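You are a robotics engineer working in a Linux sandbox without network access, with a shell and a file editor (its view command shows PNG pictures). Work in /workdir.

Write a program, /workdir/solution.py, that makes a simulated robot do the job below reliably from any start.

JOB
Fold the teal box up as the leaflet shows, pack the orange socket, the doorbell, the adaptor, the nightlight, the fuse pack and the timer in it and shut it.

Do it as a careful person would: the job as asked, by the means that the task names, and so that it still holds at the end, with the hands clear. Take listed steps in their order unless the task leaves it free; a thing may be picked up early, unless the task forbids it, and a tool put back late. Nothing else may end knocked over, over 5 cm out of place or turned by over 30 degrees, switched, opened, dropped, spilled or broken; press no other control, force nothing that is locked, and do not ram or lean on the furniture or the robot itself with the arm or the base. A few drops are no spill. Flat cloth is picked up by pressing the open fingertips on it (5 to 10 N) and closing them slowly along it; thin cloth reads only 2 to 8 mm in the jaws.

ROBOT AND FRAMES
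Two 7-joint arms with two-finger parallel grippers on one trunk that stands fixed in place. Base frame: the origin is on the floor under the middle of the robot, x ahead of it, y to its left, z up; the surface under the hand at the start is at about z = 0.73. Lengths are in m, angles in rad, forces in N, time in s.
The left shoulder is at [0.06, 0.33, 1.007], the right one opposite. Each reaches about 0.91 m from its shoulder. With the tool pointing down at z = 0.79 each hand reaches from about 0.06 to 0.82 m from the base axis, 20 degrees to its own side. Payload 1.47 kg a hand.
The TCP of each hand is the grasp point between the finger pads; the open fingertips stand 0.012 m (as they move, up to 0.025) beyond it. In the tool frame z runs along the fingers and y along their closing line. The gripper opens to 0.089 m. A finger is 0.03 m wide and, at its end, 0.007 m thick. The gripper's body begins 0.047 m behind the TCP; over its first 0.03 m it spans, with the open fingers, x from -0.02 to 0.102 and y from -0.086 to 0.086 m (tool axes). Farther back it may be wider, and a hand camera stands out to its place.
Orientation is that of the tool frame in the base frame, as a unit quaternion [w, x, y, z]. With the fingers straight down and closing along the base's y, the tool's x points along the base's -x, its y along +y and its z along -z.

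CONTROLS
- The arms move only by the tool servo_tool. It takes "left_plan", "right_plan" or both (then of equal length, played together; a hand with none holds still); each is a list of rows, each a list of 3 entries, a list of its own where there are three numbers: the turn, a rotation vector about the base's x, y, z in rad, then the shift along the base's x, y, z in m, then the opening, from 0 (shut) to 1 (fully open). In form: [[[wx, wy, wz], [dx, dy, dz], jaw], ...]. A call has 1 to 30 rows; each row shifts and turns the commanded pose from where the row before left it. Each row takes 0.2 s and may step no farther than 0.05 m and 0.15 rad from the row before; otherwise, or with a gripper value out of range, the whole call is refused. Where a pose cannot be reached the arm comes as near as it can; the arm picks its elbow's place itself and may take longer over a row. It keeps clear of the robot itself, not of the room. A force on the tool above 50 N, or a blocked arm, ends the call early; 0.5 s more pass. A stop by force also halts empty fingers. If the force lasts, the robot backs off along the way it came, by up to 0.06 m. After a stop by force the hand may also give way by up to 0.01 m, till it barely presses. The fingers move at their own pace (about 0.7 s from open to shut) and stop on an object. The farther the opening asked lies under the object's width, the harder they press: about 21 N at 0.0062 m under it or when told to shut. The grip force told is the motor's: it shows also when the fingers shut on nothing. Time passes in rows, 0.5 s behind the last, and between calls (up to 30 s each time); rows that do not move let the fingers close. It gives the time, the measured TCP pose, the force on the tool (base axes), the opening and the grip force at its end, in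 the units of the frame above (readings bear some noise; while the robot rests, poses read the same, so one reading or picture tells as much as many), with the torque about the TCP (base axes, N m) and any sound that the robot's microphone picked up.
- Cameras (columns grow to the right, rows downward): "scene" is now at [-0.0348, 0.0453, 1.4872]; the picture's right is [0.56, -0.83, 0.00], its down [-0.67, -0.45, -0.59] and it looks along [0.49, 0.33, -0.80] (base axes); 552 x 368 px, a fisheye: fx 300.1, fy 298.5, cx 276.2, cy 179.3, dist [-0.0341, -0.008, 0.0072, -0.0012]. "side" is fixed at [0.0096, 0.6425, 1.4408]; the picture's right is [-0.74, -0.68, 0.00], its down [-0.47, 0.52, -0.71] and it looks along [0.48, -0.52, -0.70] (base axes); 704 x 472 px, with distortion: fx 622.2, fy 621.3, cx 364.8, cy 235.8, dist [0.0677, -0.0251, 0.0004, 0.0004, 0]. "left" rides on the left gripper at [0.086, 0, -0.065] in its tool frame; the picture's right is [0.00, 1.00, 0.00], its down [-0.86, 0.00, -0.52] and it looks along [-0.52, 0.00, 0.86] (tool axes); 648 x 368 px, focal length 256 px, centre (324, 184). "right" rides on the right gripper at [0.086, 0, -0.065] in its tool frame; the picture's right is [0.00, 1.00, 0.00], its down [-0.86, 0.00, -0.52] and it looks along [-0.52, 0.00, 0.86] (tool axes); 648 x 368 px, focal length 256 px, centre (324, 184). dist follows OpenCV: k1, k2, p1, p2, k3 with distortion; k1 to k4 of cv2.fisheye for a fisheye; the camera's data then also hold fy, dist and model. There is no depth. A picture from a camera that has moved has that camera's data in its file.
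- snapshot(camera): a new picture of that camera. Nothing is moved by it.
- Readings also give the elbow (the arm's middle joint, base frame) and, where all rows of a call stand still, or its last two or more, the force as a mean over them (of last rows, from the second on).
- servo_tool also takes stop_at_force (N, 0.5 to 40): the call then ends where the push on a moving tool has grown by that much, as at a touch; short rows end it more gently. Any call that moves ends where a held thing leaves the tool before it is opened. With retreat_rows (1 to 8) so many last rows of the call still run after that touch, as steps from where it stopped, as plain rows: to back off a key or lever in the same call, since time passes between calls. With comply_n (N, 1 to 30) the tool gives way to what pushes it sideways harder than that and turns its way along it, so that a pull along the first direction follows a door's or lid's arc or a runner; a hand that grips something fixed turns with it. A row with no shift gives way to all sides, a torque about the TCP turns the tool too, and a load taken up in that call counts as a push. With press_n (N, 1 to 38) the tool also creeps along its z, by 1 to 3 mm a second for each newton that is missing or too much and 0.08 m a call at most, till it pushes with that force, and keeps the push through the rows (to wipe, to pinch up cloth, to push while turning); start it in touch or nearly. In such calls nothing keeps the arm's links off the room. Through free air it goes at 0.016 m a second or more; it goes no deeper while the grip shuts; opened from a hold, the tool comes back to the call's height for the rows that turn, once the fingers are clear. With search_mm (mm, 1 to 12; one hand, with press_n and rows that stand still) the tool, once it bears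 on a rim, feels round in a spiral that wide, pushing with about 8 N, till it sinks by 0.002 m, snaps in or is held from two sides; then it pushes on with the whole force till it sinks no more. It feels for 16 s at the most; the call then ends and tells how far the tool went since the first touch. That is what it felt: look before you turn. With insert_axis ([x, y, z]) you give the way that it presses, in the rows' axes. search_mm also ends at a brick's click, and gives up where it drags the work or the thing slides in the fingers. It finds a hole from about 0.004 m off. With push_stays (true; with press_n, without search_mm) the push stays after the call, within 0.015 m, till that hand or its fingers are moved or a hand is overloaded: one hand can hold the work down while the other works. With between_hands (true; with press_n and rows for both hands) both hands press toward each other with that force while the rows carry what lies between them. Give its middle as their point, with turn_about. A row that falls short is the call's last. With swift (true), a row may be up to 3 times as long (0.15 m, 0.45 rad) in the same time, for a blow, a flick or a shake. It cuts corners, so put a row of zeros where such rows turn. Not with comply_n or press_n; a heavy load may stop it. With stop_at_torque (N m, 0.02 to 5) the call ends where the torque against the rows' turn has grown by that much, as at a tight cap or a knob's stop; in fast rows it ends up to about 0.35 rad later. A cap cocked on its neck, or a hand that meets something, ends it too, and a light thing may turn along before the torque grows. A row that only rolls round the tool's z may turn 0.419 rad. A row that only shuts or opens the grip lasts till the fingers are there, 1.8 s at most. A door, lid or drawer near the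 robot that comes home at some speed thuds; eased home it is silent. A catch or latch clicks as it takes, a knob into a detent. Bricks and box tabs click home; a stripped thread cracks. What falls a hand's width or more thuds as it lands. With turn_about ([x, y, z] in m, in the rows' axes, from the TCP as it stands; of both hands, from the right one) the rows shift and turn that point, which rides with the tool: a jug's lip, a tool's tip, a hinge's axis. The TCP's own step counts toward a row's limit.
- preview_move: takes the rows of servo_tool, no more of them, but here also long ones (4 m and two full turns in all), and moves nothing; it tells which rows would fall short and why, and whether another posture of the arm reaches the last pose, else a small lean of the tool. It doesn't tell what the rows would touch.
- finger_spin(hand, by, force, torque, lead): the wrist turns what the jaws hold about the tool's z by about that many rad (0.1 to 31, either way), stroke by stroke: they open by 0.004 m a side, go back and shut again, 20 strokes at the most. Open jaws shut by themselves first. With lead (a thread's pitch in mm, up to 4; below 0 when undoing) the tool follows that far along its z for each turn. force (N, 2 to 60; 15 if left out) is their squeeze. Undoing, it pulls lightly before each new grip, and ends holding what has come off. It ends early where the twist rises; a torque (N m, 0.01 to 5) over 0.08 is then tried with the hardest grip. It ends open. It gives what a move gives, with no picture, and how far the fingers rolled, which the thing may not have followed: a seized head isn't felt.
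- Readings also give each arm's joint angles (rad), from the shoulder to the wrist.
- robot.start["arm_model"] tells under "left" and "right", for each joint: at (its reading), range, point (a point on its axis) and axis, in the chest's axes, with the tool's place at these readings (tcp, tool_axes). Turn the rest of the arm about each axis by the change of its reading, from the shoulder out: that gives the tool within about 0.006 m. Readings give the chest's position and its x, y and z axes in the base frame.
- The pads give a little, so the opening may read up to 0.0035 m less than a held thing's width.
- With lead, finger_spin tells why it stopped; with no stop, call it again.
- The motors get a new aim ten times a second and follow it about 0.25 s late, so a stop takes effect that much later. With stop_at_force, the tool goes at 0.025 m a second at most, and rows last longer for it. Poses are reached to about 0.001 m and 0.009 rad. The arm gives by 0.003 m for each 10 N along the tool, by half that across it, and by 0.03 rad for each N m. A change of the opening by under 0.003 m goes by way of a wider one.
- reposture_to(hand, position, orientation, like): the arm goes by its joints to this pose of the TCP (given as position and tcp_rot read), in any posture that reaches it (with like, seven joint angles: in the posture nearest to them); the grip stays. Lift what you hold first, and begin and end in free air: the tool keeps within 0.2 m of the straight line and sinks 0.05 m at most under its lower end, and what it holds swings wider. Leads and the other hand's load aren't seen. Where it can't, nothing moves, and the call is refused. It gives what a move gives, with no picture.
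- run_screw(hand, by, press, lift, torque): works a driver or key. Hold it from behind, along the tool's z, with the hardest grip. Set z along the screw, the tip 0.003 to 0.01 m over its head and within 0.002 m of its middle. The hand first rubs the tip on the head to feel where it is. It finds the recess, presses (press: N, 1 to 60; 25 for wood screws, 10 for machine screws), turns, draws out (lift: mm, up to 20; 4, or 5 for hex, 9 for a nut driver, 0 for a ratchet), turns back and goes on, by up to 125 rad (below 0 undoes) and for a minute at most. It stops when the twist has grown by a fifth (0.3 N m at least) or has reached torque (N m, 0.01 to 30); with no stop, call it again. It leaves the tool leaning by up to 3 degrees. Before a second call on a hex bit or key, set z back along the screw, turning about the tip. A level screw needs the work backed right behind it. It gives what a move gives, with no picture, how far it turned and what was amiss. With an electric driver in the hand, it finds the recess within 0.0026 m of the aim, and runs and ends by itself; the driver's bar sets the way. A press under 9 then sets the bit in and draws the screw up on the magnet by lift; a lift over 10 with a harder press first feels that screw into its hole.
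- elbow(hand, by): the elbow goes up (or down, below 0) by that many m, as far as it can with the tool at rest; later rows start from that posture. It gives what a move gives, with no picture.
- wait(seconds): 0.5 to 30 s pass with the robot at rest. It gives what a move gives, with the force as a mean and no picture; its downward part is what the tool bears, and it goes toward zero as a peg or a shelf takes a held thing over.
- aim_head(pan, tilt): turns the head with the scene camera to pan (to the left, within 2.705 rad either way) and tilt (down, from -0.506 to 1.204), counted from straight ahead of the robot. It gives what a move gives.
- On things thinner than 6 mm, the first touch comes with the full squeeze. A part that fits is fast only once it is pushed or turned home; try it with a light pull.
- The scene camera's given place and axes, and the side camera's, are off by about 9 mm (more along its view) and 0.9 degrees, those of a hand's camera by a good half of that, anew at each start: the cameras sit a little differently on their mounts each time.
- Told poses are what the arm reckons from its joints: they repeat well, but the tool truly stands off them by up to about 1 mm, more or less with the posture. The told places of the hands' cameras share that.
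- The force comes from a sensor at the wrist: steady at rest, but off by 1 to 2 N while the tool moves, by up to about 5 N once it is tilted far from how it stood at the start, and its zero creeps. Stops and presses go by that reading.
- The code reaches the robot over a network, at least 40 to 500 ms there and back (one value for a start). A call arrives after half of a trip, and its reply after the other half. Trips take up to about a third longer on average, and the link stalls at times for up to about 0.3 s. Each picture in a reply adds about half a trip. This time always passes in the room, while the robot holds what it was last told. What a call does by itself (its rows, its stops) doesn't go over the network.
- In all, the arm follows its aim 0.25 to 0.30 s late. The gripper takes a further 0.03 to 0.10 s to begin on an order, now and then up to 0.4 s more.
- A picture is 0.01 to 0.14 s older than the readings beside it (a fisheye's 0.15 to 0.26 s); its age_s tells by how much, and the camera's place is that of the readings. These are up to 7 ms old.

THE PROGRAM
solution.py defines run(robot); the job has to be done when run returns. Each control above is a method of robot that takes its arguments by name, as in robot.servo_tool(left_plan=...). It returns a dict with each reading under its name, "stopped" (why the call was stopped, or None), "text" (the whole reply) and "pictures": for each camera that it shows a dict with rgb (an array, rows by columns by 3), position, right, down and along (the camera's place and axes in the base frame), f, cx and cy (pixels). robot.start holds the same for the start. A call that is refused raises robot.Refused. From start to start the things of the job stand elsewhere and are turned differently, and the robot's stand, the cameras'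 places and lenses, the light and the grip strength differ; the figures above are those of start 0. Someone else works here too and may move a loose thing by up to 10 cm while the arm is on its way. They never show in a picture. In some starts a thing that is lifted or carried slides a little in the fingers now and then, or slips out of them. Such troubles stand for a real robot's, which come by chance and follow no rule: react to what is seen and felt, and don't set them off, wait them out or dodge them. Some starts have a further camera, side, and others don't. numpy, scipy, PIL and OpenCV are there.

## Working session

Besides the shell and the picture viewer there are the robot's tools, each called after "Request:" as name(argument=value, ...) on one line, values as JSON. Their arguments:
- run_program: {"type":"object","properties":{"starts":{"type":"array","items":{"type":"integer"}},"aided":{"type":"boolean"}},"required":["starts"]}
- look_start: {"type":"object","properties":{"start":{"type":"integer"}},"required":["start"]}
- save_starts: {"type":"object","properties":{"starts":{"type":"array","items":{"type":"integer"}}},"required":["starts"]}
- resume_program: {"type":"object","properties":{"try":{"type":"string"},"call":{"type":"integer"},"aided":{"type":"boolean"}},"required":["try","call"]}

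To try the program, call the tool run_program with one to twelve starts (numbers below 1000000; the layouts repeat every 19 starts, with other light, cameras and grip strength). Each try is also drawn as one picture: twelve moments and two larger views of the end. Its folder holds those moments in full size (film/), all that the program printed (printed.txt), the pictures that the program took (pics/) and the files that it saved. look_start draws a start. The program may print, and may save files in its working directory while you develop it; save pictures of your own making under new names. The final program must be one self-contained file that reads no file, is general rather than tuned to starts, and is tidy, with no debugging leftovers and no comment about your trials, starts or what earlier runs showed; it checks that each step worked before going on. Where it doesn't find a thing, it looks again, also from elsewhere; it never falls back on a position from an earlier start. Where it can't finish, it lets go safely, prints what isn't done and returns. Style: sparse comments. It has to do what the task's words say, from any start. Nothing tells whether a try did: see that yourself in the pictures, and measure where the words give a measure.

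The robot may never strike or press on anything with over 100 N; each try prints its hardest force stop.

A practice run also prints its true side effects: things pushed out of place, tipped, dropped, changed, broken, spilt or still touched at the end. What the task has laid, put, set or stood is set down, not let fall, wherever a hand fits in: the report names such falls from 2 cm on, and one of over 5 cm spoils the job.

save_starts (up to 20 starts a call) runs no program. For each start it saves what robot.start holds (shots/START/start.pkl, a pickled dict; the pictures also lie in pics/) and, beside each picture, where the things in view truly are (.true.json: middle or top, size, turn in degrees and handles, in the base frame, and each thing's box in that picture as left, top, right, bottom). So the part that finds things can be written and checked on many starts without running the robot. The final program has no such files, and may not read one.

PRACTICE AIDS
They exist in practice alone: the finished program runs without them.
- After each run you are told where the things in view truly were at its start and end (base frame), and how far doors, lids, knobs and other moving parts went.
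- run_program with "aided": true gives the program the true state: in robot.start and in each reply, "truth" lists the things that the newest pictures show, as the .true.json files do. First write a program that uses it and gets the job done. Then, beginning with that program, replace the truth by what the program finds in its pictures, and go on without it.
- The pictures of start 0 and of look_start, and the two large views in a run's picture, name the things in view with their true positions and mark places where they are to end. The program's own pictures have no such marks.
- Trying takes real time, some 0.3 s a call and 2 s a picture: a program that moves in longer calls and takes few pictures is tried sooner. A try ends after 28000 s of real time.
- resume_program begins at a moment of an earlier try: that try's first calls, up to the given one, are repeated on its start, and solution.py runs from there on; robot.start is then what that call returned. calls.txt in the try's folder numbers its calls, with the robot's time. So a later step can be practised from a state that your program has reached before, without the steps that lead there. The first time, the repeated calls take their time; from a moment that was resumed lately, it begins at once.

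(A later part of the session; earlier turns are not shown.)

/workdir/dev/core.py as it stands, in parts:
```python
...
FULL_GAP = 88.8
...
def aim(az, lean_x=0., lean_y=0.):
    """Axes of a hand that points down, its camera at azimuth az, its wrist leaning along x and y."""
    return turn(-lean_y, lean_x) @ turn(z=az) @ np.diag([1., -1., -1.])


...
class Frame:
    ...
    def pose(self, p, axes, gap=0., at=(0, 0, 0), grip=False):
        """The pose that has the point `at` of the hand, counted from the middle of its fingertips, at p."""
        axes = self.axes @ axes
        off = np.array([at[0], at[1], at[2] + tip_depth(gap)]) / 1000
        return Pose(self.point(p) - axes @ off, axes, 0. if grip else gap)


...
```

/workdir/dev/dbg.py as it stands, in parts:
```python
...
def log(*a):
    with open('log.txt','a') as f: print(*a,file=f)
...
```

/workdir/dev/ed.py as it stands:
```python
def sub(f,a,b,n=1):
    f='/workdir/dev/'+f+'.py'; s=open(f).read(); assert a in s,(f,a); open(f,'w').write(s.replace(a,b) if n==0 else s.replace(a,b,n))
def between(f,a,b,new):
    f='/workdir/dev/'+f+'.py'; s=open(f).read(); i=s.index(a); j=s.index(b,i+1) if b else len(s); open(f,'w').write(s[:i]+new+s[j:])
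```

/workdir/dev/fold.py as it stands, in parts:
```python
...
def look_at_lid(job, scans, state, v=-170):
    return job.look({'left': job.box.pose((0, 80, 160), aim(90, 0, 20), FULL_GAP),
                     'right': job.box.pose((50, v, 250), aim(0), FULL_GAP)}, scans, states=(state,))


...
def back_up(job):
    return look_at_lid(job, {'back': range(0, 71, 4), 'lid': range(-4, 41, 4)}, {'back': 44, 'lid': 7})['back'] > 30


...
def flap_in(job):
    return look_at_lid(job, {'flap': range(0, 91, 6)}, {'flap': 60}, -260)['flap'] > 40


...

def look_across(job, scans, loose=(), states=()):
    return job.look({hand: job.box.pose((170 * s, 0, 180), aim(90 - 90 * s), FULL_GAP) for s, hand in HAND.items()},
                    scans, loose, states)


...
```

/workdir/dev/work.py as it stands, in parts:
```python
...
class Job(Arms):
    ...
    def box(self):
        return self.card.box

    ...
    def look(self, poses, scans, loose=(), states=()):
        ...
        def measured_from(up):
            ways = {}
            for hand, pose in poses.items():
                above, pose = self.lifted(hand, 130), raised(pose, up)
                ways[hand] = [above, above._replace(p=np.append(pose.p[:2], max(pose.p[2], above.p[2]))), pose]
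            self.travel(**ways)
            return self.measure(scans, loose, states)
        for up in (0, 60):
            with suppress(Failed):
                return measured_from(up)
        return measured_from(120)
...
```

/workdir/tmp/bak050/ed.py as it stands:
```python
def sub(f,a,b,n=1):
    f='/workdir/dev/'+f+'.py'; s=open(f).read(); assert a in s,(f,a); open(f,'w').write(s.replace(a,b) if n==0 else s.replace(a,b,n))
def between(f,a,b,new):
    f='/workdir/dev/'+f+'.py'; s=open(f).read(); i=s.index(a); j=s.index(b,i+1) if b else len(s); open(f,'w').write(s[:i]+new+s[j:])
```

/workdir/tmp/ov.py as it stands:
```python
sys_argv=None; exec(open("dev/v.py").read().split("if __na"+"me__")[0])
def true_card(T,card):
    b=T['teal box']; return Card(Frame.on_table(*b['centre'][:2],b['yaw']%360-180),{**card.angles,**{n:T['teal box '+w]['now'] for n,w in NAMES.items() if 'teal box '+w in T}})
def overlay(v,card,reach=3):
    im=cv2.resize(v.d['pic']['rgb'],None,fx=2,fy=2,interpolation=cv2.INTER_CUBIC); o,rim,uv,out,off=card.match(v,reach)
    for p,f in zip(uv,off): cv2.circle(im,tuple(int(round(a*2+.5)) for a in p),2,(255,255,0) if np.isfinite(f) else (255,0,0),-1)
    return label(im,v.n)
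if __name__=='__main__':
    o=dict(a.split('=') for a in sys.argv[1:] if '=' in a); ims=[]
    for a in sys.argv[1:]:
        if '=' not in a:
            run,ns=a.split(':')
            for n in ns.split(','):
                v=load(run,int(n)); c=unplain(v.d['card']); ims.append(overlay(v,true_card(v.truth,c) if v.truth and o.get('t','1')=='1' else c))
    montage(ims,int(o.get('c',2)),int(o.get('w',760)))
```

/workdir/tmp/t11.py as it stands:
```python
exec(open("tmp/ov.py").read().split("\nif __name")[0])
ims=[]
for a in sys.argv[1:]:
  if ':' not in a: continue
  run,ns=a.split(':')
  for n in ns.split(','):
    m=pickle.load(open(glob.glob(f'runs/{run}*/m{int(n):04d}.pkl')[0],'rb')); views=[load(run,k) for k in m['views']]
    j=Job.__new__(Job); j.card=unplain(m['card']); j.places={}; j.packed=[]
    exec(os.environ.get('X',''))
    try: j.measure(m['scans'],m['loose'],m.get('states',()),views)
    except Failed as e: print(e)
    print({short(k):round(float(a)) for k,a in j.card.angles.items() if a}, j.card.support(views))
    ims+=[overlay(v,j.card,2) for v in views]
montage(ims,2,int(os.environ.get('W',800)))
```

View /workdir/tmp/a.png

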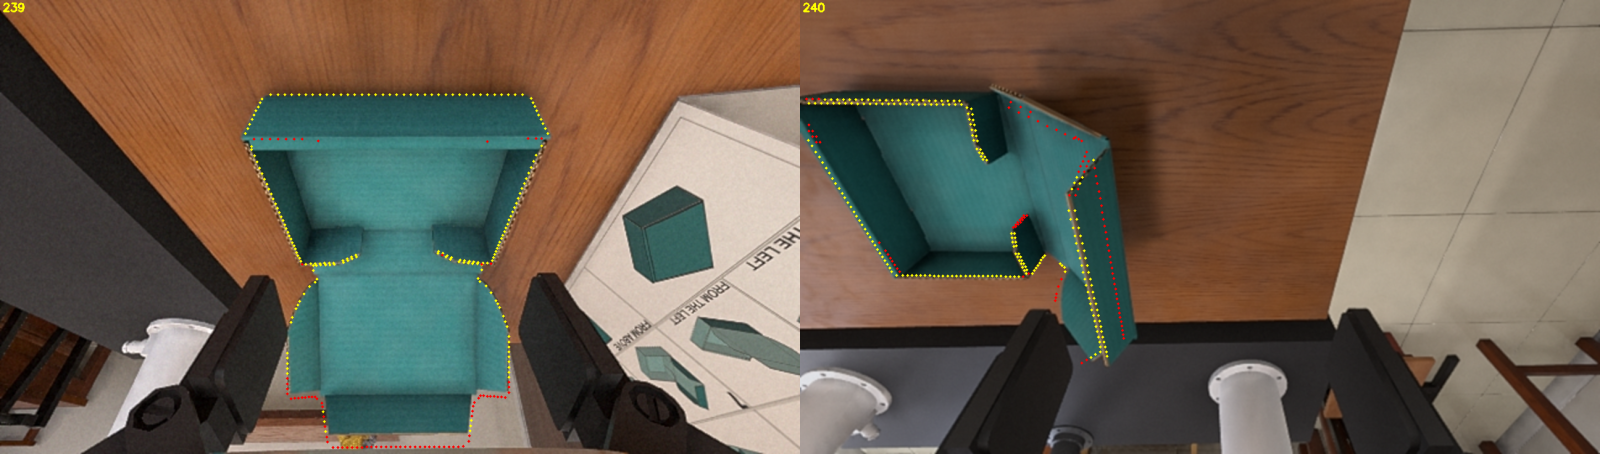

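```bash
cd /workdir; python3 - <<'EOF'
exec(open('dev/ed.py').read())
sub('fold',"""                     'right': job.box.pose((50, v, 250), aim(0), FULL_GAP)}, scans, states=(state,))""",
"""                     'right': job.box.pose((50, v, 250), aim(0), FULL_GAP)},
                    {'back': range(0, 71, 3), **scans}, ['lid'], (state,))""")
sub('fold',"{'back': range(0, 71, 4), 'lid': range(-4, 41, 4)}, {'back': 44, 'lid': 7}","{'lid': range(-4, 41, 4)}, {'back': 44, 'lid': 7}")
sub('fold',"{'flap': 60}, -260)","{'back': 39, 'flap': 60}, -260)")
EOF
X="m['loose']=['lid']; m['scans']={'back':range(0,71,3),**m['scans']}; m['states']=[{**m['states'][0],**({'back':39} if 'flap' in m['scans'] else {})}]" python3 tmp/t11.py 055_start58:194,225,240,255,270,285 055_start68:241,273,287,303,333 | sed 's/.*bw/bw/'; grep -n "back\b" dev/fold.py | sed -n 1,40p | grep -n angles; grep '^   fit' runs/050_start57/log.txt | sed -n 11,14p
```

```text
bw': 44, 'l': 8, 'ls': 91, 'lfe': 89, 'lbe': 100, 'rs': 89, 'rfe': 89, 'rbe': 96} (np.int64(488), 537)
bw': 43, 'l': 6, 'ls': 91, 'llw': 57, 'lfe': 89, 'lbe': 100, 'rs': 89, 'rlw': 56, 'rfe': 89, 'rbe': 96} (np.int64(493), 544)
bw': 39, 'l': 9, 'lf': 61, 'ls': 91, 'llw': 56, 'lfe': 89, 'lbe': 100, 'rs': 89, 'rlw': 57, 'rfe': 89, 'rbe': 96} (np.int64(538), 588)
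bw': 36, 'l': 10, 'lf': 63, 'ls': 91, 'llw': 56, 'lfe': 89, 'lbe': 100, 'rs': 89, 'rlw': 57, 'rfe': 89, 'rbe': 96} (np.int64(544), 592)
bw': 34, 'l': 10, 'lf': 68, 'ls': 91, 'llw': 56, 'lfe': 89, 'lbe': 100, 'rs': 89, 'rlw': 57, 'rfe': 89, 'rbe': 96} (np.int64(544), 595)
bw': 33, 'l': 9, 'lf': 70, 'ls': 91, 'llw': 56, 'lfe': 89, 'lbe': 100, 'rs': 89, 'rlw': 57, 'rfe': 89, 'rbe': 96} (np.int64(545), 597)
bw': 44, 'l': 7, 'ls': 91, 'lfe': 89, 'lbe': 97, 'rs': 90, 'rfe': 89, 'rbe': 96} (np.int64(475), 537)
bw': 44, 'l': 7, 'ls': 91, 'llw': 56, 'lfe': 89, 'lbe': 97, 'rs': 90, 'rlw': 53, 'rfe': 89, 'rbe': 96} (np.int64(478), 537)
bw': 39, 'l': 9, 'lf': 60, 'ls': 91, 'llw': 56, 'lfe': 89, 'lbe': 97, 'rs': 90, 'rlw': 54, 'rfe': 89, 'rbe': 96} (np.int64(523), 586)
bw': 36, 'l': 9, 'lf': 65, 'ls': 91, 'llw': 56, 'lfe': 89, 'lbe': 97, 'rs': 90, 'rlw': 54, 'rfe': 89, 'rbe': 96} (np.int64(563), 628)
bw': 35, 'l': 8, 'lf': 70, 'ls': 91, 'llw': 56, 'lfe': 89, 'lbe': 97, 'rs': 90, 'rlw': 54, 'rfe': 89, 'rbe': 96} (np.int64(566), 630)
9:275:        lid, start = lid_frame(shown, angles['back'] + 2, angles['back'] + angles['lid'] + 2), angles['wing', su]
10:296:        lid = lid_frame(box, back - 11 * share, back + job.card.angles['lid'] - 5 * share)
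11:298:    box, back, start = job.box, job.card.angles['back'], job.card.angles['flap']
14:353:    box, back = job.box, job.card.angles['back']
15:354:    first = back + job.card.angles['lid']
18:369:    angles = look_across(job, {'lid': range(0, 96, 5)}, ['back'], states)
19:370:    return angles['back'] + angles['lid'] > least
20:387:    if job.card.angles['back'] + job.card.angles['lid'] < 135:
   fit 259 [366.6   4.3] -2.8 sup((515), 568) 1s  err [1.6 0.4] 0.2 lf=61/60
   fit 272 [325.9  -1.5] 89.4 sup((531), 557) 0s  err [0.5 0.1] -0.6 
   fit 288 [326.3  -1.5] 89.5 sup((385), 437) 0s  err [ 0.5 -0.3] -0.5 
   fit 298 [326.1  -1.5] 89.5 sup((399), 465) 0s nightlight off [-2. -3.] z0.743 0  err [ 0.5 -0.1] -0.5 lbe=97/87
```

```bash
cd /workdir; grep -n "measure(\|def look\|\.look(" -A1 tmp/bak050/{fold,work,items}.py | cut -c1-200
```

```text
tmp/bak050/fold.py:14:def look_down(job, scans):
tmp/bak050/fold.py:15:    return job.look(scans, SIDES + EARS, **{hand: job.box.pose((0, 125 * s, 105), facing(s, lean=38), FULL_GAP)
tmp/bak050/fold.py-16-                                            for s, hand in HAND.items()})
--
tmp/bak050/fold.py:180:def look_at_tray(job, scans):
tmp/bak050/fold.py:181:    return job.look(scans, SIDES + EARS[2:], left=job.box.pose((0, 100, 130), aim(90), FULL_GAP),
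tmp/bak050/fold.py-182-                    right=job.box.pose((0, -130, 130), aim(-90), FULL_GAP))
--
tmp/bak050/fold.py:185:def look_at_lid(job, scans):
tmp/bak050/fold.py:186:    return job.look(scans, LID, left=job.box.pose((0, 80, 160), aim(90, 0, 20), FULL_GAP),
tmp/bak050/fold.py-187-                    right=job.box.pose((50, -170, 250), aim(0), FULL_GAP))
--
tmp/bak050/fold.py:311:def look_across(job, scans):
tmp/bak050/fold.py:312:    return job.look(scans, LID, **{hand: job.box.pose((170 * s, 0, 180), aim(90 - 90 * s), FULL_GAP)
tmp/bak050/fold.py-313-                                   for s, hand in HAND.items()})
--
tmp/bak050/work.py:82:    def measure(self, scans, loose=(), views=None):
tmp/bak050/work.py-83-        """Fits the box to pictures from both hands. `scans` gives the angles that some panels may stand at."""
--
tmp/bak050/work.py:100:    def look(self, scans, loose, **poses):
tmp/bak050/work.py-101-        """Takes the hands up and apart to these poses, and measures the box from there."""
--
tmp/bak050/work.py:107:        return self.measure(scans, loose)
--
tmp/bak050/items.py:186:    job.measure({}, LID)
tmp/bak050/items.py-187-    slot = job.box.sub((u, v, 3), turn(z=yaw))
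--
tmp/bak050/items.py:194:    job.measure({}, LID, job.views_from(left=job.lifted('left', 150)._replace(gap=FULL_GAP)) + [job.view('right')])
tmp/bak050/items.py-195-    job.move(left=job.at['left']._replace(p=job.box.point((250, 20, 150))), rest=0)
```

```bash
cd /workdir; python3 - <<'EOF'
exec(open('dev/ed.py').read())
sub('fold',"""def look_across(job, scans, loose=(), states=()):""","""def look_across(job, scans, states=()):""")
sub('fold',"""                    scans, loose, states)


def box_turned""","""                    scans, ['back', 'lid'], states)


def box_turned""")
sub('fold',"range(0, 96, 5)}, ['back'], states)","range(0, 96, 5)}, states)")
EOF
dev/mk from=055_start68:13 2>&1 | tail -1; ls runs/055_start68/state*; dev/mk
```

```text
FileNotFoundError: [Errno 2] No such file or directory: 'runs/055_start68/state13.pkl'
runs/055_start68/state0.pkl
runs/055_start68/state1.pkl
runs/055_start68/state10.pkl
runs/055_start68/state11.pkl
runs/055_start68/state12.pkl
runs/055_start68/state2.pkl
runs/055_start68/state3.pkl
runs/055_start68/state4.pkl
runs/055_start68/state5.pkl
runs/055_start68/state6.pkl
runs/055_start68/state7.pkl
runs/055_start68/state8.pkl
runs/055_start68/state9.pkl
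```

Request:
run_program(starts=[58,68,60,73], aided=true)

```text
start 58: the program ran to its end; ended at 1082 s after 425 calls; force stops 0; side effects: none; picture: runs/056_start58/film.png
truly, at the start (base frame, m): teal box middle [0.466, -0.062, 0.731], turned -180.0 degrees; orange socket middle [0.256, 0.146, 0.74], turned 95.0 degrees; teal box inside top [0.466, -0.063, 0.733], turned -180.0 degrees; doorbell middle [0.585, 0.171, 0.74], turned -174.0 degrees; adaptor middle [0.315, 0.355, 0.74], turned 157.0 degrees; nightlight middle [0.612, 0.281, 0.74], turned -26.0 degrees; fuse pack middle [0.395, 0.261, 0.74], turned -86.0 degrees; timer middle [0.385, 0.185, 0.74], turned -177.0 degrees; teal box front wall middle [0.466, 0.037, 0.731], turned to -0.0 degrees (shut 90.0, open 0.0); teal box wall top middle [0.466, 0.065, 0.731], turned to -0.0 degrees (shut 90.0, open 0.0); teal box inner wall middle [0.466, 0.092, 0.731], turned to -0.0 degrees (shut 90.0, open 0.0); teal box right front ear middle [0.35, 0.038, 0.731], turned to -0.0 degrees (shut 90.0, open 0.0); teal box left front ear middle [0.582, 0.039, 0.731], turned to -0.0 degrees (shut 90.0, open 0.0); teal box right side middle [0.35, -0.062, 0.731], turned to 0.0 degrees (shut 90.0, open 0.0); teal box left side middle [0.582, -0.061, 0.731], turned to 0.0 degrees (shut 90.0, open 0.0); teal box back wall middle [0.467, -0.16, 0.731], turned to -0.0 degrees (shut 90.0, open 0.0)
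truly, at the end (base frame, m): teal box middle [0.38, -0.003, 0.731], turned -90.0 degrees; orange socket middle [0.43, -0.038, 0.743], turned 88.0 degrees; teal box inside top [0.382, -0.003, 0.733], turned -90.0 degrees; doorbell middle [0.339, -0.007, 0.743], turned -90.0 degrees; adaptor middle [0.376, -0.057, 0.743], turned 179.0 degrees; nightlight middle [0.432, 0.047, 0.743], turned 180.0 degrees; fuse pack middle [0.381, -0.005, 0.743], turned 89.0 degrees; timer middle [0.371, 0.046, 0.743], turned -1.0 degrees; teal box left lid wing middle [0.384, 0.085, 0.762], turned to 87.7 degrees (shut 90.0, open 0.0); teal box right lid wing middle [0.383, -0.09, 0.762], turned to 87.7 degrees (shut 90.0, open 0.0); teal box left side middle [0.381, 0.089, 0.756], turned to 89.3 degrees (shut 90.0, open 0.0); teal box right side middle [0.38, -0.094, 0.756], turned to 89.2 degrees (shut 90.0, open 0.0); teal box left front ear middle [0.309, 0.06, 0.756], turned to 89.6 degrees (shut 90.0, open 0.0); teal box right back ear middle [0.45, -0.067, 0.756], turned to 90.3 degrees (shut 90.0, open 0.0); teal box left back ear middle [0.451, 0.061, 0.756], turned to 89.9 degrees (shut 90.0, open 0.0); teal box right front ear middle [0.309, -0.065, 0.756], turned to 89.6 degrees (shut 90.0, open 0.0)
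truly, parts that move: teal box front wall turns from 90 (shut) to 0 (open) degrees: -0 at the start, -0 to 90.9 on the way, 89.5 at the end; teal box wall top turns from 90 (shut) to 0 (open) degrees: -0 at the start, -0 to 97 on the way, 81.6 at the end; teal box inner wall turns from 90 (shut) to 0 (open) degrees: -0 at the start, -0 to 109.1 on the way, 97.5 at the end; teal box right front ear turns from 90 (shut) to 0 (open) degrees: -0 at the start, -1.7 to 145.3 on the way, 89.6 at the end; teal box left front ear turns from 90 (shut) to 0 (open) degrees: -0 at the start, -2.4 to 145.6 on the way, 89.6 at the end; teal box right side turns from 90 (shut) to 0 (open) degrees: 0 at the start, 0 to 135.7 on the way, 89.2 at the end; teal box left side turns from 90 (shut) to 0 (open) degrees: 0 at the start, 0 to 136.3 on the way, 89.3 at the end; teal box back wall turns from 90 (shut) to 0 (open) degrees: -0 at the start, -0.5 to 90.5 on the way, 87.8 at the end

start 68: the program ran to its end; ended at 897 s after 413 calls; force stops 0; side effects: none; picture: runs/056_start68/film.png
truly, at the start (base frame, m): teal box middle [0.6, -0.181, 0.731], turned -177.0 degrees; orange socket middle [0.415, 0.0, 0.74], turned 177.0 degrees; teal box inside top [0.6, -0.183, 0.733], turned -177.0 degrees; doorbell middle [0.386, 0.141, 0.74], turned -140.0 degrees; adaptor middle [0.507, 0.117, 0.74], turned -179.0 degrees; nightlight middle [0.564, 0.226, 0.74], turned 164.0 degrees; fuse pack middle [0.462, 0.248, 0.74], turned -18.0 degrees; timer middle [0.645, 0.088, 0.74], turned 168.0 degrees; teal box right side middle [0.484, -0.186, 0.731], turned to 0.0 degrees (shut 90.0, open 0.0); teal box right front ear middle [0.48, -0.087, 0.731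], turned to -0.0 degrees (shut 90.0, open 0.0); teal box right back ear middle [0.489, -0.285, 0.731], turned to 0.0 degrees (shut 90.0, open 0.0); teal box front wall middle [0.596, -0.082, 0.731], turned to -0.0 degrees (shut 90.0, open 0.0); teal box wall top middle [0.594, -0.055, 0.731], turned to -0.0 degrees (shut 90.0, open 0.0); teal box inner wall middle [0.593, -0.027, 0.731], turned to -0.0 degrees (shut 90.0, open 0.0); teal box back wall middle [0.605, -0.28, 0.731], turned to -0.0 degrees (shut 90.0, open 0.0); teal box right lid wing middle [0.504, -0.381, 0.731], turned to 0.0 degrees (shut 90.0, open 0.0)
truly, at the end (base frame, m): teal box middle [0.379, 0.0, 0.731], turned -90.0 degrees; orange socket middle [0.378, 0.301, 0.748], turned 91.0 degrees; teal box inside top [0.381, 0.0, 0.733], turned -90.0 degrees; doorbell middle [0.352, 0.275, 0.74], turned -89.0 degrees; adaptor middle [0.64, 0.283, 0.74], turned 180.0 degrees; nightlight middle [0.429, 0.048, 0.743], turned 179.0 degrees; fuse pack middle [0.426, 0.267, 0.74], turned 7.0 degrees; timer middle [0.709, 0.326, 0.74], turned -135.0 degrees; teal box right lid wing middle [0.529, -0.099, 0.826], turned to 54.9 degrees (shut 90.0, open 0.0); teal box left lid wing middle [0.53, 0.096, 0.826], turned to 55.3 degrees (shut 90.0, open 0.0); teal box left side middle [0.38, 0.091, 0.756], turned to 89.8 degrees (shut 90.0, open 0.0); teal box right side middle [0.378, -0.092, 0.756], turned to 88.8 degrees (shut 90.0, open 0.0); teal box right back ear middle [0.447, -0.065, 0.757], turned to 95.1 degrees (shut 90.0, open 0.0); teal box left back ear middle [0.449, 0.063, 0.756], turned to 91.6 degrees (shut 90.0, open 0.0); teal box wall top middle [0.308, 0.0, 0.781], turned to 81.0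 degrees (shut 90.0, open 0.0); teal box lid flap middle [0.58, -0.002, 0.882], turned to 60.7 degrees (shut 90.0, open 0.0)
truly, parts that move: teal box right side turns from 90 (shut) to 0 (open) degrees: 0 at the start, 0 to 135.5 on the way, 88.8 at the end; teal box right front ear turns from 90 (shut) to 0 (open) degrees: -0 at the start, -1.5 to 143.9 on the way, 89.6 at the end; teal box right back ear turns from 90 (shut) to 0 (open) degrees: 0 at the start, -1.5 to 159.7 on the way, 95.1 at the end; teal box front wall turns from 90 (shut) to 0 (open) degrees: -0 at the start, -0 to 90.9 on the way, 89.5 at the end; teal box wall top turns from 90 (shut) to 0 (open) degrees: -0 at the start, -0 to 97.6 on the way, 81 at the end; teal box inner wall turns from 90 (shut) to 0 (open) degrees: -0 at the start, -0 to 109.3 on the way, 98.1 at the end; teal box back wall turns from 90 (shut) to 0 (open) degrees: -0 at the start, -0.6 to 40 on the way, 40 at the end; teal box right lid wing turns from 90 (shut) to 0 (open) degrees: 0 at the start, -0.1 to 107.6 on the way, 54.9 at the end
Trouble while trying to pack the things: the orange socket was not found
Trouble while trying to pack the things: the orange socket could not be packed
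Trouble while trying to pack the things: the orange socket could not be packed
Trouble while trying to pack the things: the orange socket could not be packed

start 60: the program ran to its end; ended at 1014 s after 479 calls; force stops 0; side effects: none; picture: runs/056_start60/film.png
truly, at the start (base frame, m): teal box middle [0.452, -0.196, 0.731], turned -163.0 degrees; orange socket middle [0.392, 0.067, 0.74], turned 91.0 degrees; teal box inside top [0.452, -0.198, 0.733], turned -163.0 degrees; doorbell middle [0.519, 0.03, 0.74], turned 76.0 degrees; adaptor middle [0.522, 0.115, 0.74], turned -139.0 degrees; nightlight middle [0.309, 0.106, 0.74], turned 179.0 degrees; fuse pack middle [0.646, 0.147, 0.74], turned 70.0 degrees; timer middle [0.631, -0.033, 0.74], turned -97.0 degrees; teal box right side middle [0.341, -0.23, 0.731], turned to 0.0 degrees (shut 90.0, open 0.0); teal box back wall middle [0.481, -0.29, 0.731], turned to -0.0 degrees (shut 90.0, open 0.0); teal box right back ear middle [0.37, -0.324, 0.731], turned to 0.0 degrees (shut 90.0, open 0.0); teal box front wall middle [0.423, -0.102, 0.731], turned to -0.0 degrees (shut 90.0, open 0.0); teal box right front ear middle [0.312, -0.135, 0.731], turned to -0.0 degrees (shut 90.0, open 0.0); teal box inner wall middle [0.406, -0.049, 0.731], turned to -0.0 degrees (shut 90.0, open 0.0); teal box wall top middle [0.415, -0.075, 0.731], turned to -0.0 degrees (shut 90.0, open 0.0); teal box left side middle [0.563, -0.162, 0.731], turned to 0.0 degrees (shut 90.0, open 0.0)
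truly, at the end (base frame, m): teal box middle [0.376, 0.001, 0.731], turned -90.0 degrees; orange socket middle [0.427, -0.036, 0.743], turned 90.0 degrees; teal box inside top [0.378, 0.001, 0.733], turned -90.0 degrees; doorbell middle [0.333, -0.003, 0.743], turned -90.0 degrees; adaptor middle [0.372, -0.054, 0.743], turned 179.0 degrees; nightlight middle [0.428, 0.049, 0.743], turned 180.0 degrees; fuse pack middle [0.376, -0.003, 0.743], turned 89.0 degrees; timer middle [0.366, 0.052, 0.743], turned 0.0 degrees; teal box left lid wing middle [0.381, 0.088, 0.762], turned to 87.8 degrees (shut 90.0, open 0.0); teal box right lid wing middle [0.38, -0.087, 0.762], turned to 87.7 degrees (shut 90.0, open 0.0); teal box left side middle [0.377, 0.092, 0.756], turned to 89.5 degrees (shut 90.0, open 0.0); teal box right side middle [0.376, -0.091, 0.756], turned to 89.2 degrees (shut 90.0, open 0.0); teal box left front ear middle [0.306, 0.063, 0.756], turned to 89.6 degrees (shut 90.0, open 0.0); teal box left back ear middle [0.447, 0.064, 0.756], turned to 89.4 degrees (shut 90.0, open 0.0); teal box right back ear middle [0.447, -0.064, 0.756], turned to 89.5 degrees (shut 90.0, open 0.0); teal box right front ear middle [0.305, -0.062, 0.756], turned to 89.6 degrees (shut 90.0, open 0.0)
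truly, parts that move: teal box right side turns from 90 (shut) to 0 (open) degrees: 0 at the start, 0 to 137.3 on the way, 89.2 at the end; teal box back wall turns from 90 (shut) to 0 (open) degrees: -0 at the start, -0.3 to 90.5 on the way, 87.4 at the end; teal box right back ear turns from 90 (shut) to 0 (open) degrees: 0 at the start, -4 to 160 on the way, 89.5 at the end; teal box front wall turns from 90 (shut) to 0 (open) degrees: -0 at the start, -0 to 90.8 on the way, 89.5 at the end; teal box right front ear turns from 90 (shut) to 0 (open) degrees: -0 at the start, -3.8 to 146.5 on the way, 89.6 at the end; teal box inner wall turns from 90 (shut) to 0 (open) degrees: -0 at the start, -0 to 109.1 on the way, 96.9 at the end; teal box wall top turns from 90 (shut) to 0 (open) degrees: -0 at the start, -0 to 97.8 on the way, 82.2 at the end; teal box left side turns from 90 (shut) to 0 (open) degrees: 0 at the start, 0 to 134.8 on the way, 89.5 at the end

start 73: the program ran to its end; ended at 1035 s after 486 calls; force stops 0; side effects: none; picture: runs/056_start73/film.png
truly, at the start (base frame, m): teal box middle [0.402, 0.022, 0.731], turned -154.0 degrees; orange socket middle [0.325, 0.209, 0.74], turned -152.0 degrees; teal box inside top [0.403, 0.02, 0.733], turned -154.0 degrees; doorbell middle [0.557, 0.164, 0.74], turned -104.0 degrees; adaptor middle [0.645, 0.248, 0.74], turned 165.0 degrees; nightlight middle [0.278, 0.352, 0.74], turned 3.0 degrees; fuse pack middle [0.504, 0.29, 0.74], turned 30.0 degrees; timer middle [0.438, 0.189, 0.743], turned -67.0 degrees; teal box back wall middle [0.445, -0.067, 0.731], turned to -0.0 degrees (shut 90.0, open 0.0); teal box left back ear middle [0.549, -0.016, 0.731],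 turned to 0.0 degrees (shut 90.0, open 0.0); teal box lid middle [0.486, -0.151, 0.731], turned to 0.0 degrees (shut 90.0, open 0.0); teal box left lid wing middle [0.583, -0.107, 0.731], turned to 0.0 degrees (shut 90.0, open 0.0); box leaflet middle [0.728, -0.085, 0.863], turned -81.0 degrees; teal box left side middle [0.506, 0.073, 0.731], turned to -0.0 degrees (shut 90.0, open 0.0); teal box right back ear middle [0.341, -0.118, 0.731], turned to 0.0 degrees (shut 90.0, open 0.0); teal box right lid wing middle [0.393, -0.2, 0.731], turned to 0.0 degrees (shut 90.0, open 0.0)
truly, at the end (base frame, m): teal box middle [0.355, 0.001, 0.731], turned -91.0 degrees; orange socket middle [0.406, -0.034, 0.743], turned -92.0 degrees; teal box inside top [0.357, 0.001, 0.733], turned -91.0 degrees; doorbell middle [0.31, -0.005, 0.743], turned -90.0 degrees; adaptor middle [0.35, -0.052, 0.743], turned 179.0 degrees; nightlight middle [0.407, 0.048, 0.743], turned 180.0 degrees; fuse pack middle [0.356, -0.004, 0.743], turned -90.0 degrees; timer middle [0.347, 0.05, 0.743], turned -1.0 degrees; teal box left lid wing middle [0.36, 0.088, 0.762], turned to 87.7 degrees (shut 90.0, open 0.0); teal box right lid wing middle [0.358, -0.087, 0.762], turned to 87.7 degrees (shut 90.0, open 0.0); teal box left side middle [0.356, 0.093, 0.756], turned to 89.3 degrees (shut 90.0, open 0.0); teal box right side middle [0.354, -0.091, 0.756], turned to 89.2 degrees (shut 90.0, open 0.0); teal box left back ear middle [0.427, 0.064, 0.756], turned to 89.7 degrees (shut 90.0, open 0.0); teal box left front ear middle [0.285, 0.064, 0.756], turned to 89.6 degrees (shut 90.0, open 0.0); teal box right back ear middle [0.425, -0.064, 0.756], turned to 89.6 degrees (shut 90.0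, open 0.0); teal box right front ear middle [0.283, -0.061, 0.756], turned to 89.6 degrees (shut 90.0, open 0.0)
truly, parts that move: teal box back wall turns from 90 (shut) to 0 (open) degrees: -0 at the start, -0.5 to 90.5 on the way, 88.1 at the end; teal box left back ear turns from 90 (shut) to 0 (open) degrees: 0 at the start, -1.3 to 157.6 on the way, 89.7 at the end; teal box lid turns from 90 (shut) to 0 (open) degrees: 0 at the start, -0.3 to 92.2 on the way, 92.2 at the end; teal box left lid wing turns from 90 (shut) to 0 (open) degrees: 0 at the start, 0 to 108 on the way, 87.7 at the end; teal box left side turns from 90 (shut) to 0 (open) degrees: -0 at the start, -0 to 135.3 on the way, 89.3 at the end; teal box right back ear turns from 90 (shut) to 0 (open) degrees: 0 at the start, -4.9 to 161.3 on the way, 89.6 at the end; teal box right lid wing turns from 90 (shut) to 0 (open) degrees: 0 at the start, -0.6 to 107.8 on the way, 87.7 at the end; teal box lid flap turns from 90 (shut) to 0 (open) degrees: 0 at the start, 0 to 115.8 on the way, 87.6 at the end
```

```bash
cd /workdir; cat > dev/lg <<'EOF'
#!/bin/bash
# lg RUN [pattern]
for d in runs/$1*; do echo "## $d"; grep -E "${2:-FAILED|NOT DONE|LOST|MOVED|False|PRINT|END|Error}" $d/log.txt | sed 's/ J\[[^]]*\]//g' | cut -c1-${W:-200}; done
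EOF
chmod +x dev/lg; dev/lg 056
```

```text
## runs/056_start58
== END 425 1080.2
## runs/056_start60
   spot orange socket False 
   spot orange socket False 
   spot orange socket True MOVED 106 [397.3 121.3] 96 err [ 2.3 -0.6] -1
   spot timer True MOVED 10 [580.5 335. ] 134 err [0.9 0.3] -1
== END 479 1014.0
## runs/056_start68
   spot doorbell False 
   spot doorbell True MOVED 51 [335.1 135.5] 39 err [-1.1  0.3] -1
   spot orange socket False 
   spot orange socket False 
   spot orange socket False 
   spot orange socket False 
   spot orange socket False 
   spot orange socket False 
   spot orange socket False 
   spot orange socket False 
   spot orange socket False 
   PRINT Trouble while trying to pack the things: the orange socket was not found
   NOT DONE
   PRINT Trouble while trying to pack the things: the orange socket could not be packed
   NOT DONE
   PRINT Trouble while trying to pack the things: the orange socket could not be packed
   NOT DONE
   PRINT Trouble while trying to pack the things: the orange socket could not be packed
   NOT DONE
== FAILED Failed('four attempts to pack the things have failed')
## runs/056_start73
   spot nightlight True MOVED 21 [308.2 365.1] -90 err [ 1.9 -0.8] -0
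== END 486 1035.0
```

```bash
cd /workdir; sed -n '/== 14/,$p' runs/056_start68/log.txt | sed 's/ J\[[^]]*\]//g' | cut -c1-210 | sed -n 14,60p
```

```text
[326 762] set_down:957 |l [ 40.7 -22.5  37.9] e[ 0.2 -0.1  0. ] F[ 0.4 -0.3 -0.4] g40.4
[327 764] set_down:958 |l [ 40.8 -21.5  66.2] e[0.3 0.8 0.3] F[ 0.4 -0.3 -0.5] g40.4
[328 766] push_home:1076 |l [45.6 14.5 35.8] e[ 0.   0.4 -0.5] F[ 0.4 -0.2 -0.4] g0.0
[329 768] push_home:1077 |l [ 45.9 -19.8  36.2] e[ 0.4  0.1 -0.1] F[ 0.1 -0.1 -0.3] g0.0
[330 769] push_home:1078 |l [ 46.2 -14.9  62.2] e[ 0.6  0.  -0.1] F[ 0.6 -0.5 -0.4] g0.0
[331 771] pack:1096 |l [ 45.4 -14.7 149.5] e[-0.2  0.2 -0.5] F[ 0.3 -0.3 -0.5] g88.8
   fit 333 [376.8   0.1] 89.3 sup((284), 350) 0s  err [0.1 2.2] -0.7 lbe=97/92
   spot nightlight True [427.8  40.2] 89 tray[ 40.7 -50.5   3. ] err [1.2 1.1] 0
[334 776] close_in:918 |l [351.4 -94.6 152. ] e[ 0.6 -0.7  0.3] F[ 0.3 -0.2 -0.2] g48.8
   spot orange socket True [476.9 347.6] 135 err [-2.4 -0.4] -0
[336 778] close_in:918 |l [348.9 -96.   73.9] e[0.2 0.  0.2] F[ 0.5 -0.2 -0.2] g48.8
   spot orange socket True [475.4 349.3] 135 err [-0.1 -0.4] -0
[338 780] take:938 |l [349.7 -93.8  56.8] e[-0.7  0.6  0.1] F[ 0.5  0.  -0.3] g48.8
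[339 782] take:939 |l [349.4 -94.7  31.9] e[-1.  -0.3  0.2] F[ 0.2 -0.1 -0.4] g48.8
[340 784] take:940 |l [349.4 -94.3  33.1] e[-1.   0.1 -0.1] F[ 0.4 -0.1 -0.3] g36.8
[341 786] pack:1088 |l [287.3 -21.8  70.2] e[0. 0. 0.] F[-1.   1.2 -0.5] g0.0 || stopped in row 8 (left hand): the held thing left the tool; the commanded pose is now the measured one
[342 787] look_below:803 |l [288.4 -23.9  99.6] e[ 1.1 -2.1 -0.4] F[ 0.4  0.  -0.5] g0.0
[343 789] look_below:804 |l [288.3 -24.1 149.9] e[ 1.  -2.3 -0.1] F[ 0.4 -0.2 -0.5] g88.4
   spot orange socket False 
[345 793] search:796 |l [300.8 -70.3 220.2] e[ 0.  -0.6  0.2] F[ 0.3 -0.2 -0.4] g0.0
   spot orange socket False 
[347 796] search:796 |l [100.5 -71.3 249.9] e[-0.3  0.7 -0.1] F[ 0.4 -0.2 -0.2] g0.0
   spot orange socket False 
[350 803] search:796 |l [ 301.6 -119.8  250. ] e[ 0.2 -0.1  0. ] F[ 0.3 -0.3 -0.3] g0.0
   spot orange socket False 
[352 807] search:796 |l [400.9 -68.7 200.3] e[ 0.1 -0.2  0.3] F[ 0.5 -0.1 -0.4] g0.0
   spot orange socket False 
[355 814] search:796 |l [101.3 -41.8 249.7] e[ 0.9  0.2 -0.3] F[ 0.5 -0.1 -0.5] g0.0
   spot orange socket False 
[358 820] search:796 |l [ 352.8 -218.3  319.9] e[ 0.3  0.8 -0.1] F[ 0.5 -0.4 -0.2] g0.0
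   spot orange socket False 
[360 823] search:796 |l [ 101.6 -181.7  320.1] e[-0.5  0.3  0.1] F[ 0.5  0.3 -0.3] g0.0
   spot orange socket False 
[363 830] search:796 |l [ 50.3  -2.3 219.3] e[ 0.3  0.3 -0.7] F[ 0.4 -0.1 -0.2] g0.0
   spot orange socket False 
   PRINT Trouble while trying to pack the things: the orange socket was not found
[365 831] let_go:858 |r [-270.   18.  212.] e[ 0.3 -0.4  0. ] F[-0.3 -0.1  0. ] g88.8
[366 833] let_go:859 |r [-269.7   18.   257.3] e[ 0.6 -0.4  0.3] F[0.1 0.  0.4] g88.8
[367 834] let_go:860 |r [-269.7   18.1  257. ] e[ 0.6 -0.3  0. ] F[0.2 0.  0.1] g88.8
[368 836] let_go:858 |l [ 50.4  -2.5 219.3] e[ 0.1 -0.2  0. ] F[ 0.1 -0.3 -0.5] g8.0
[369 838] let_go:859 |l [ 50.1  -2.5 264.7] e[-0.  -0.2  0.4] F[ 0.3 -0.2 -0.3] g8.0
[370 839] let_go:860 |l [ 50.1  -2.6 264.5] e[-0.  -0.3  0.2] F[ 0.4 -0.2 -0.3] g8.0
[371 842] look_across:1442 |l [170.3  -0.5 192. ] e[ 0.3 -0.5 -0. ] F[ 0.2 -0.2 -0.3] g88.8 |r [-169.6    0.   191.2] e[ 0.4  0.  -0.8] F[ 0.  -0.4  0.1] g88.8
   fit 373 [377.1   0.1] 89.8 sup((499), 569) 0s  err [0.1 1.9] -0.2 lbe=97/92
   NOT DONE
[374 845] pack_all:1107 |r [-270.3   19.9  212.3] e[-0.3 -0.1  0.3] F[ 0.1  0.  -0.2] g88.8
   PRINT Trouble while trying to pack the things: the orange socket could not be packed
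```

```bash
cd /workdir; python3 dev/v.py 056_start68:337,344,346,353 c=2 w=800; grep -h "side effects" -A0 runs/056_start68/*.txt | head -3; ls runs/056_start68/*.txt
```

```text
runs/056_start68/calls.txt
runs/056_start68/log.txt
runs/056_start68/printed.txt
```

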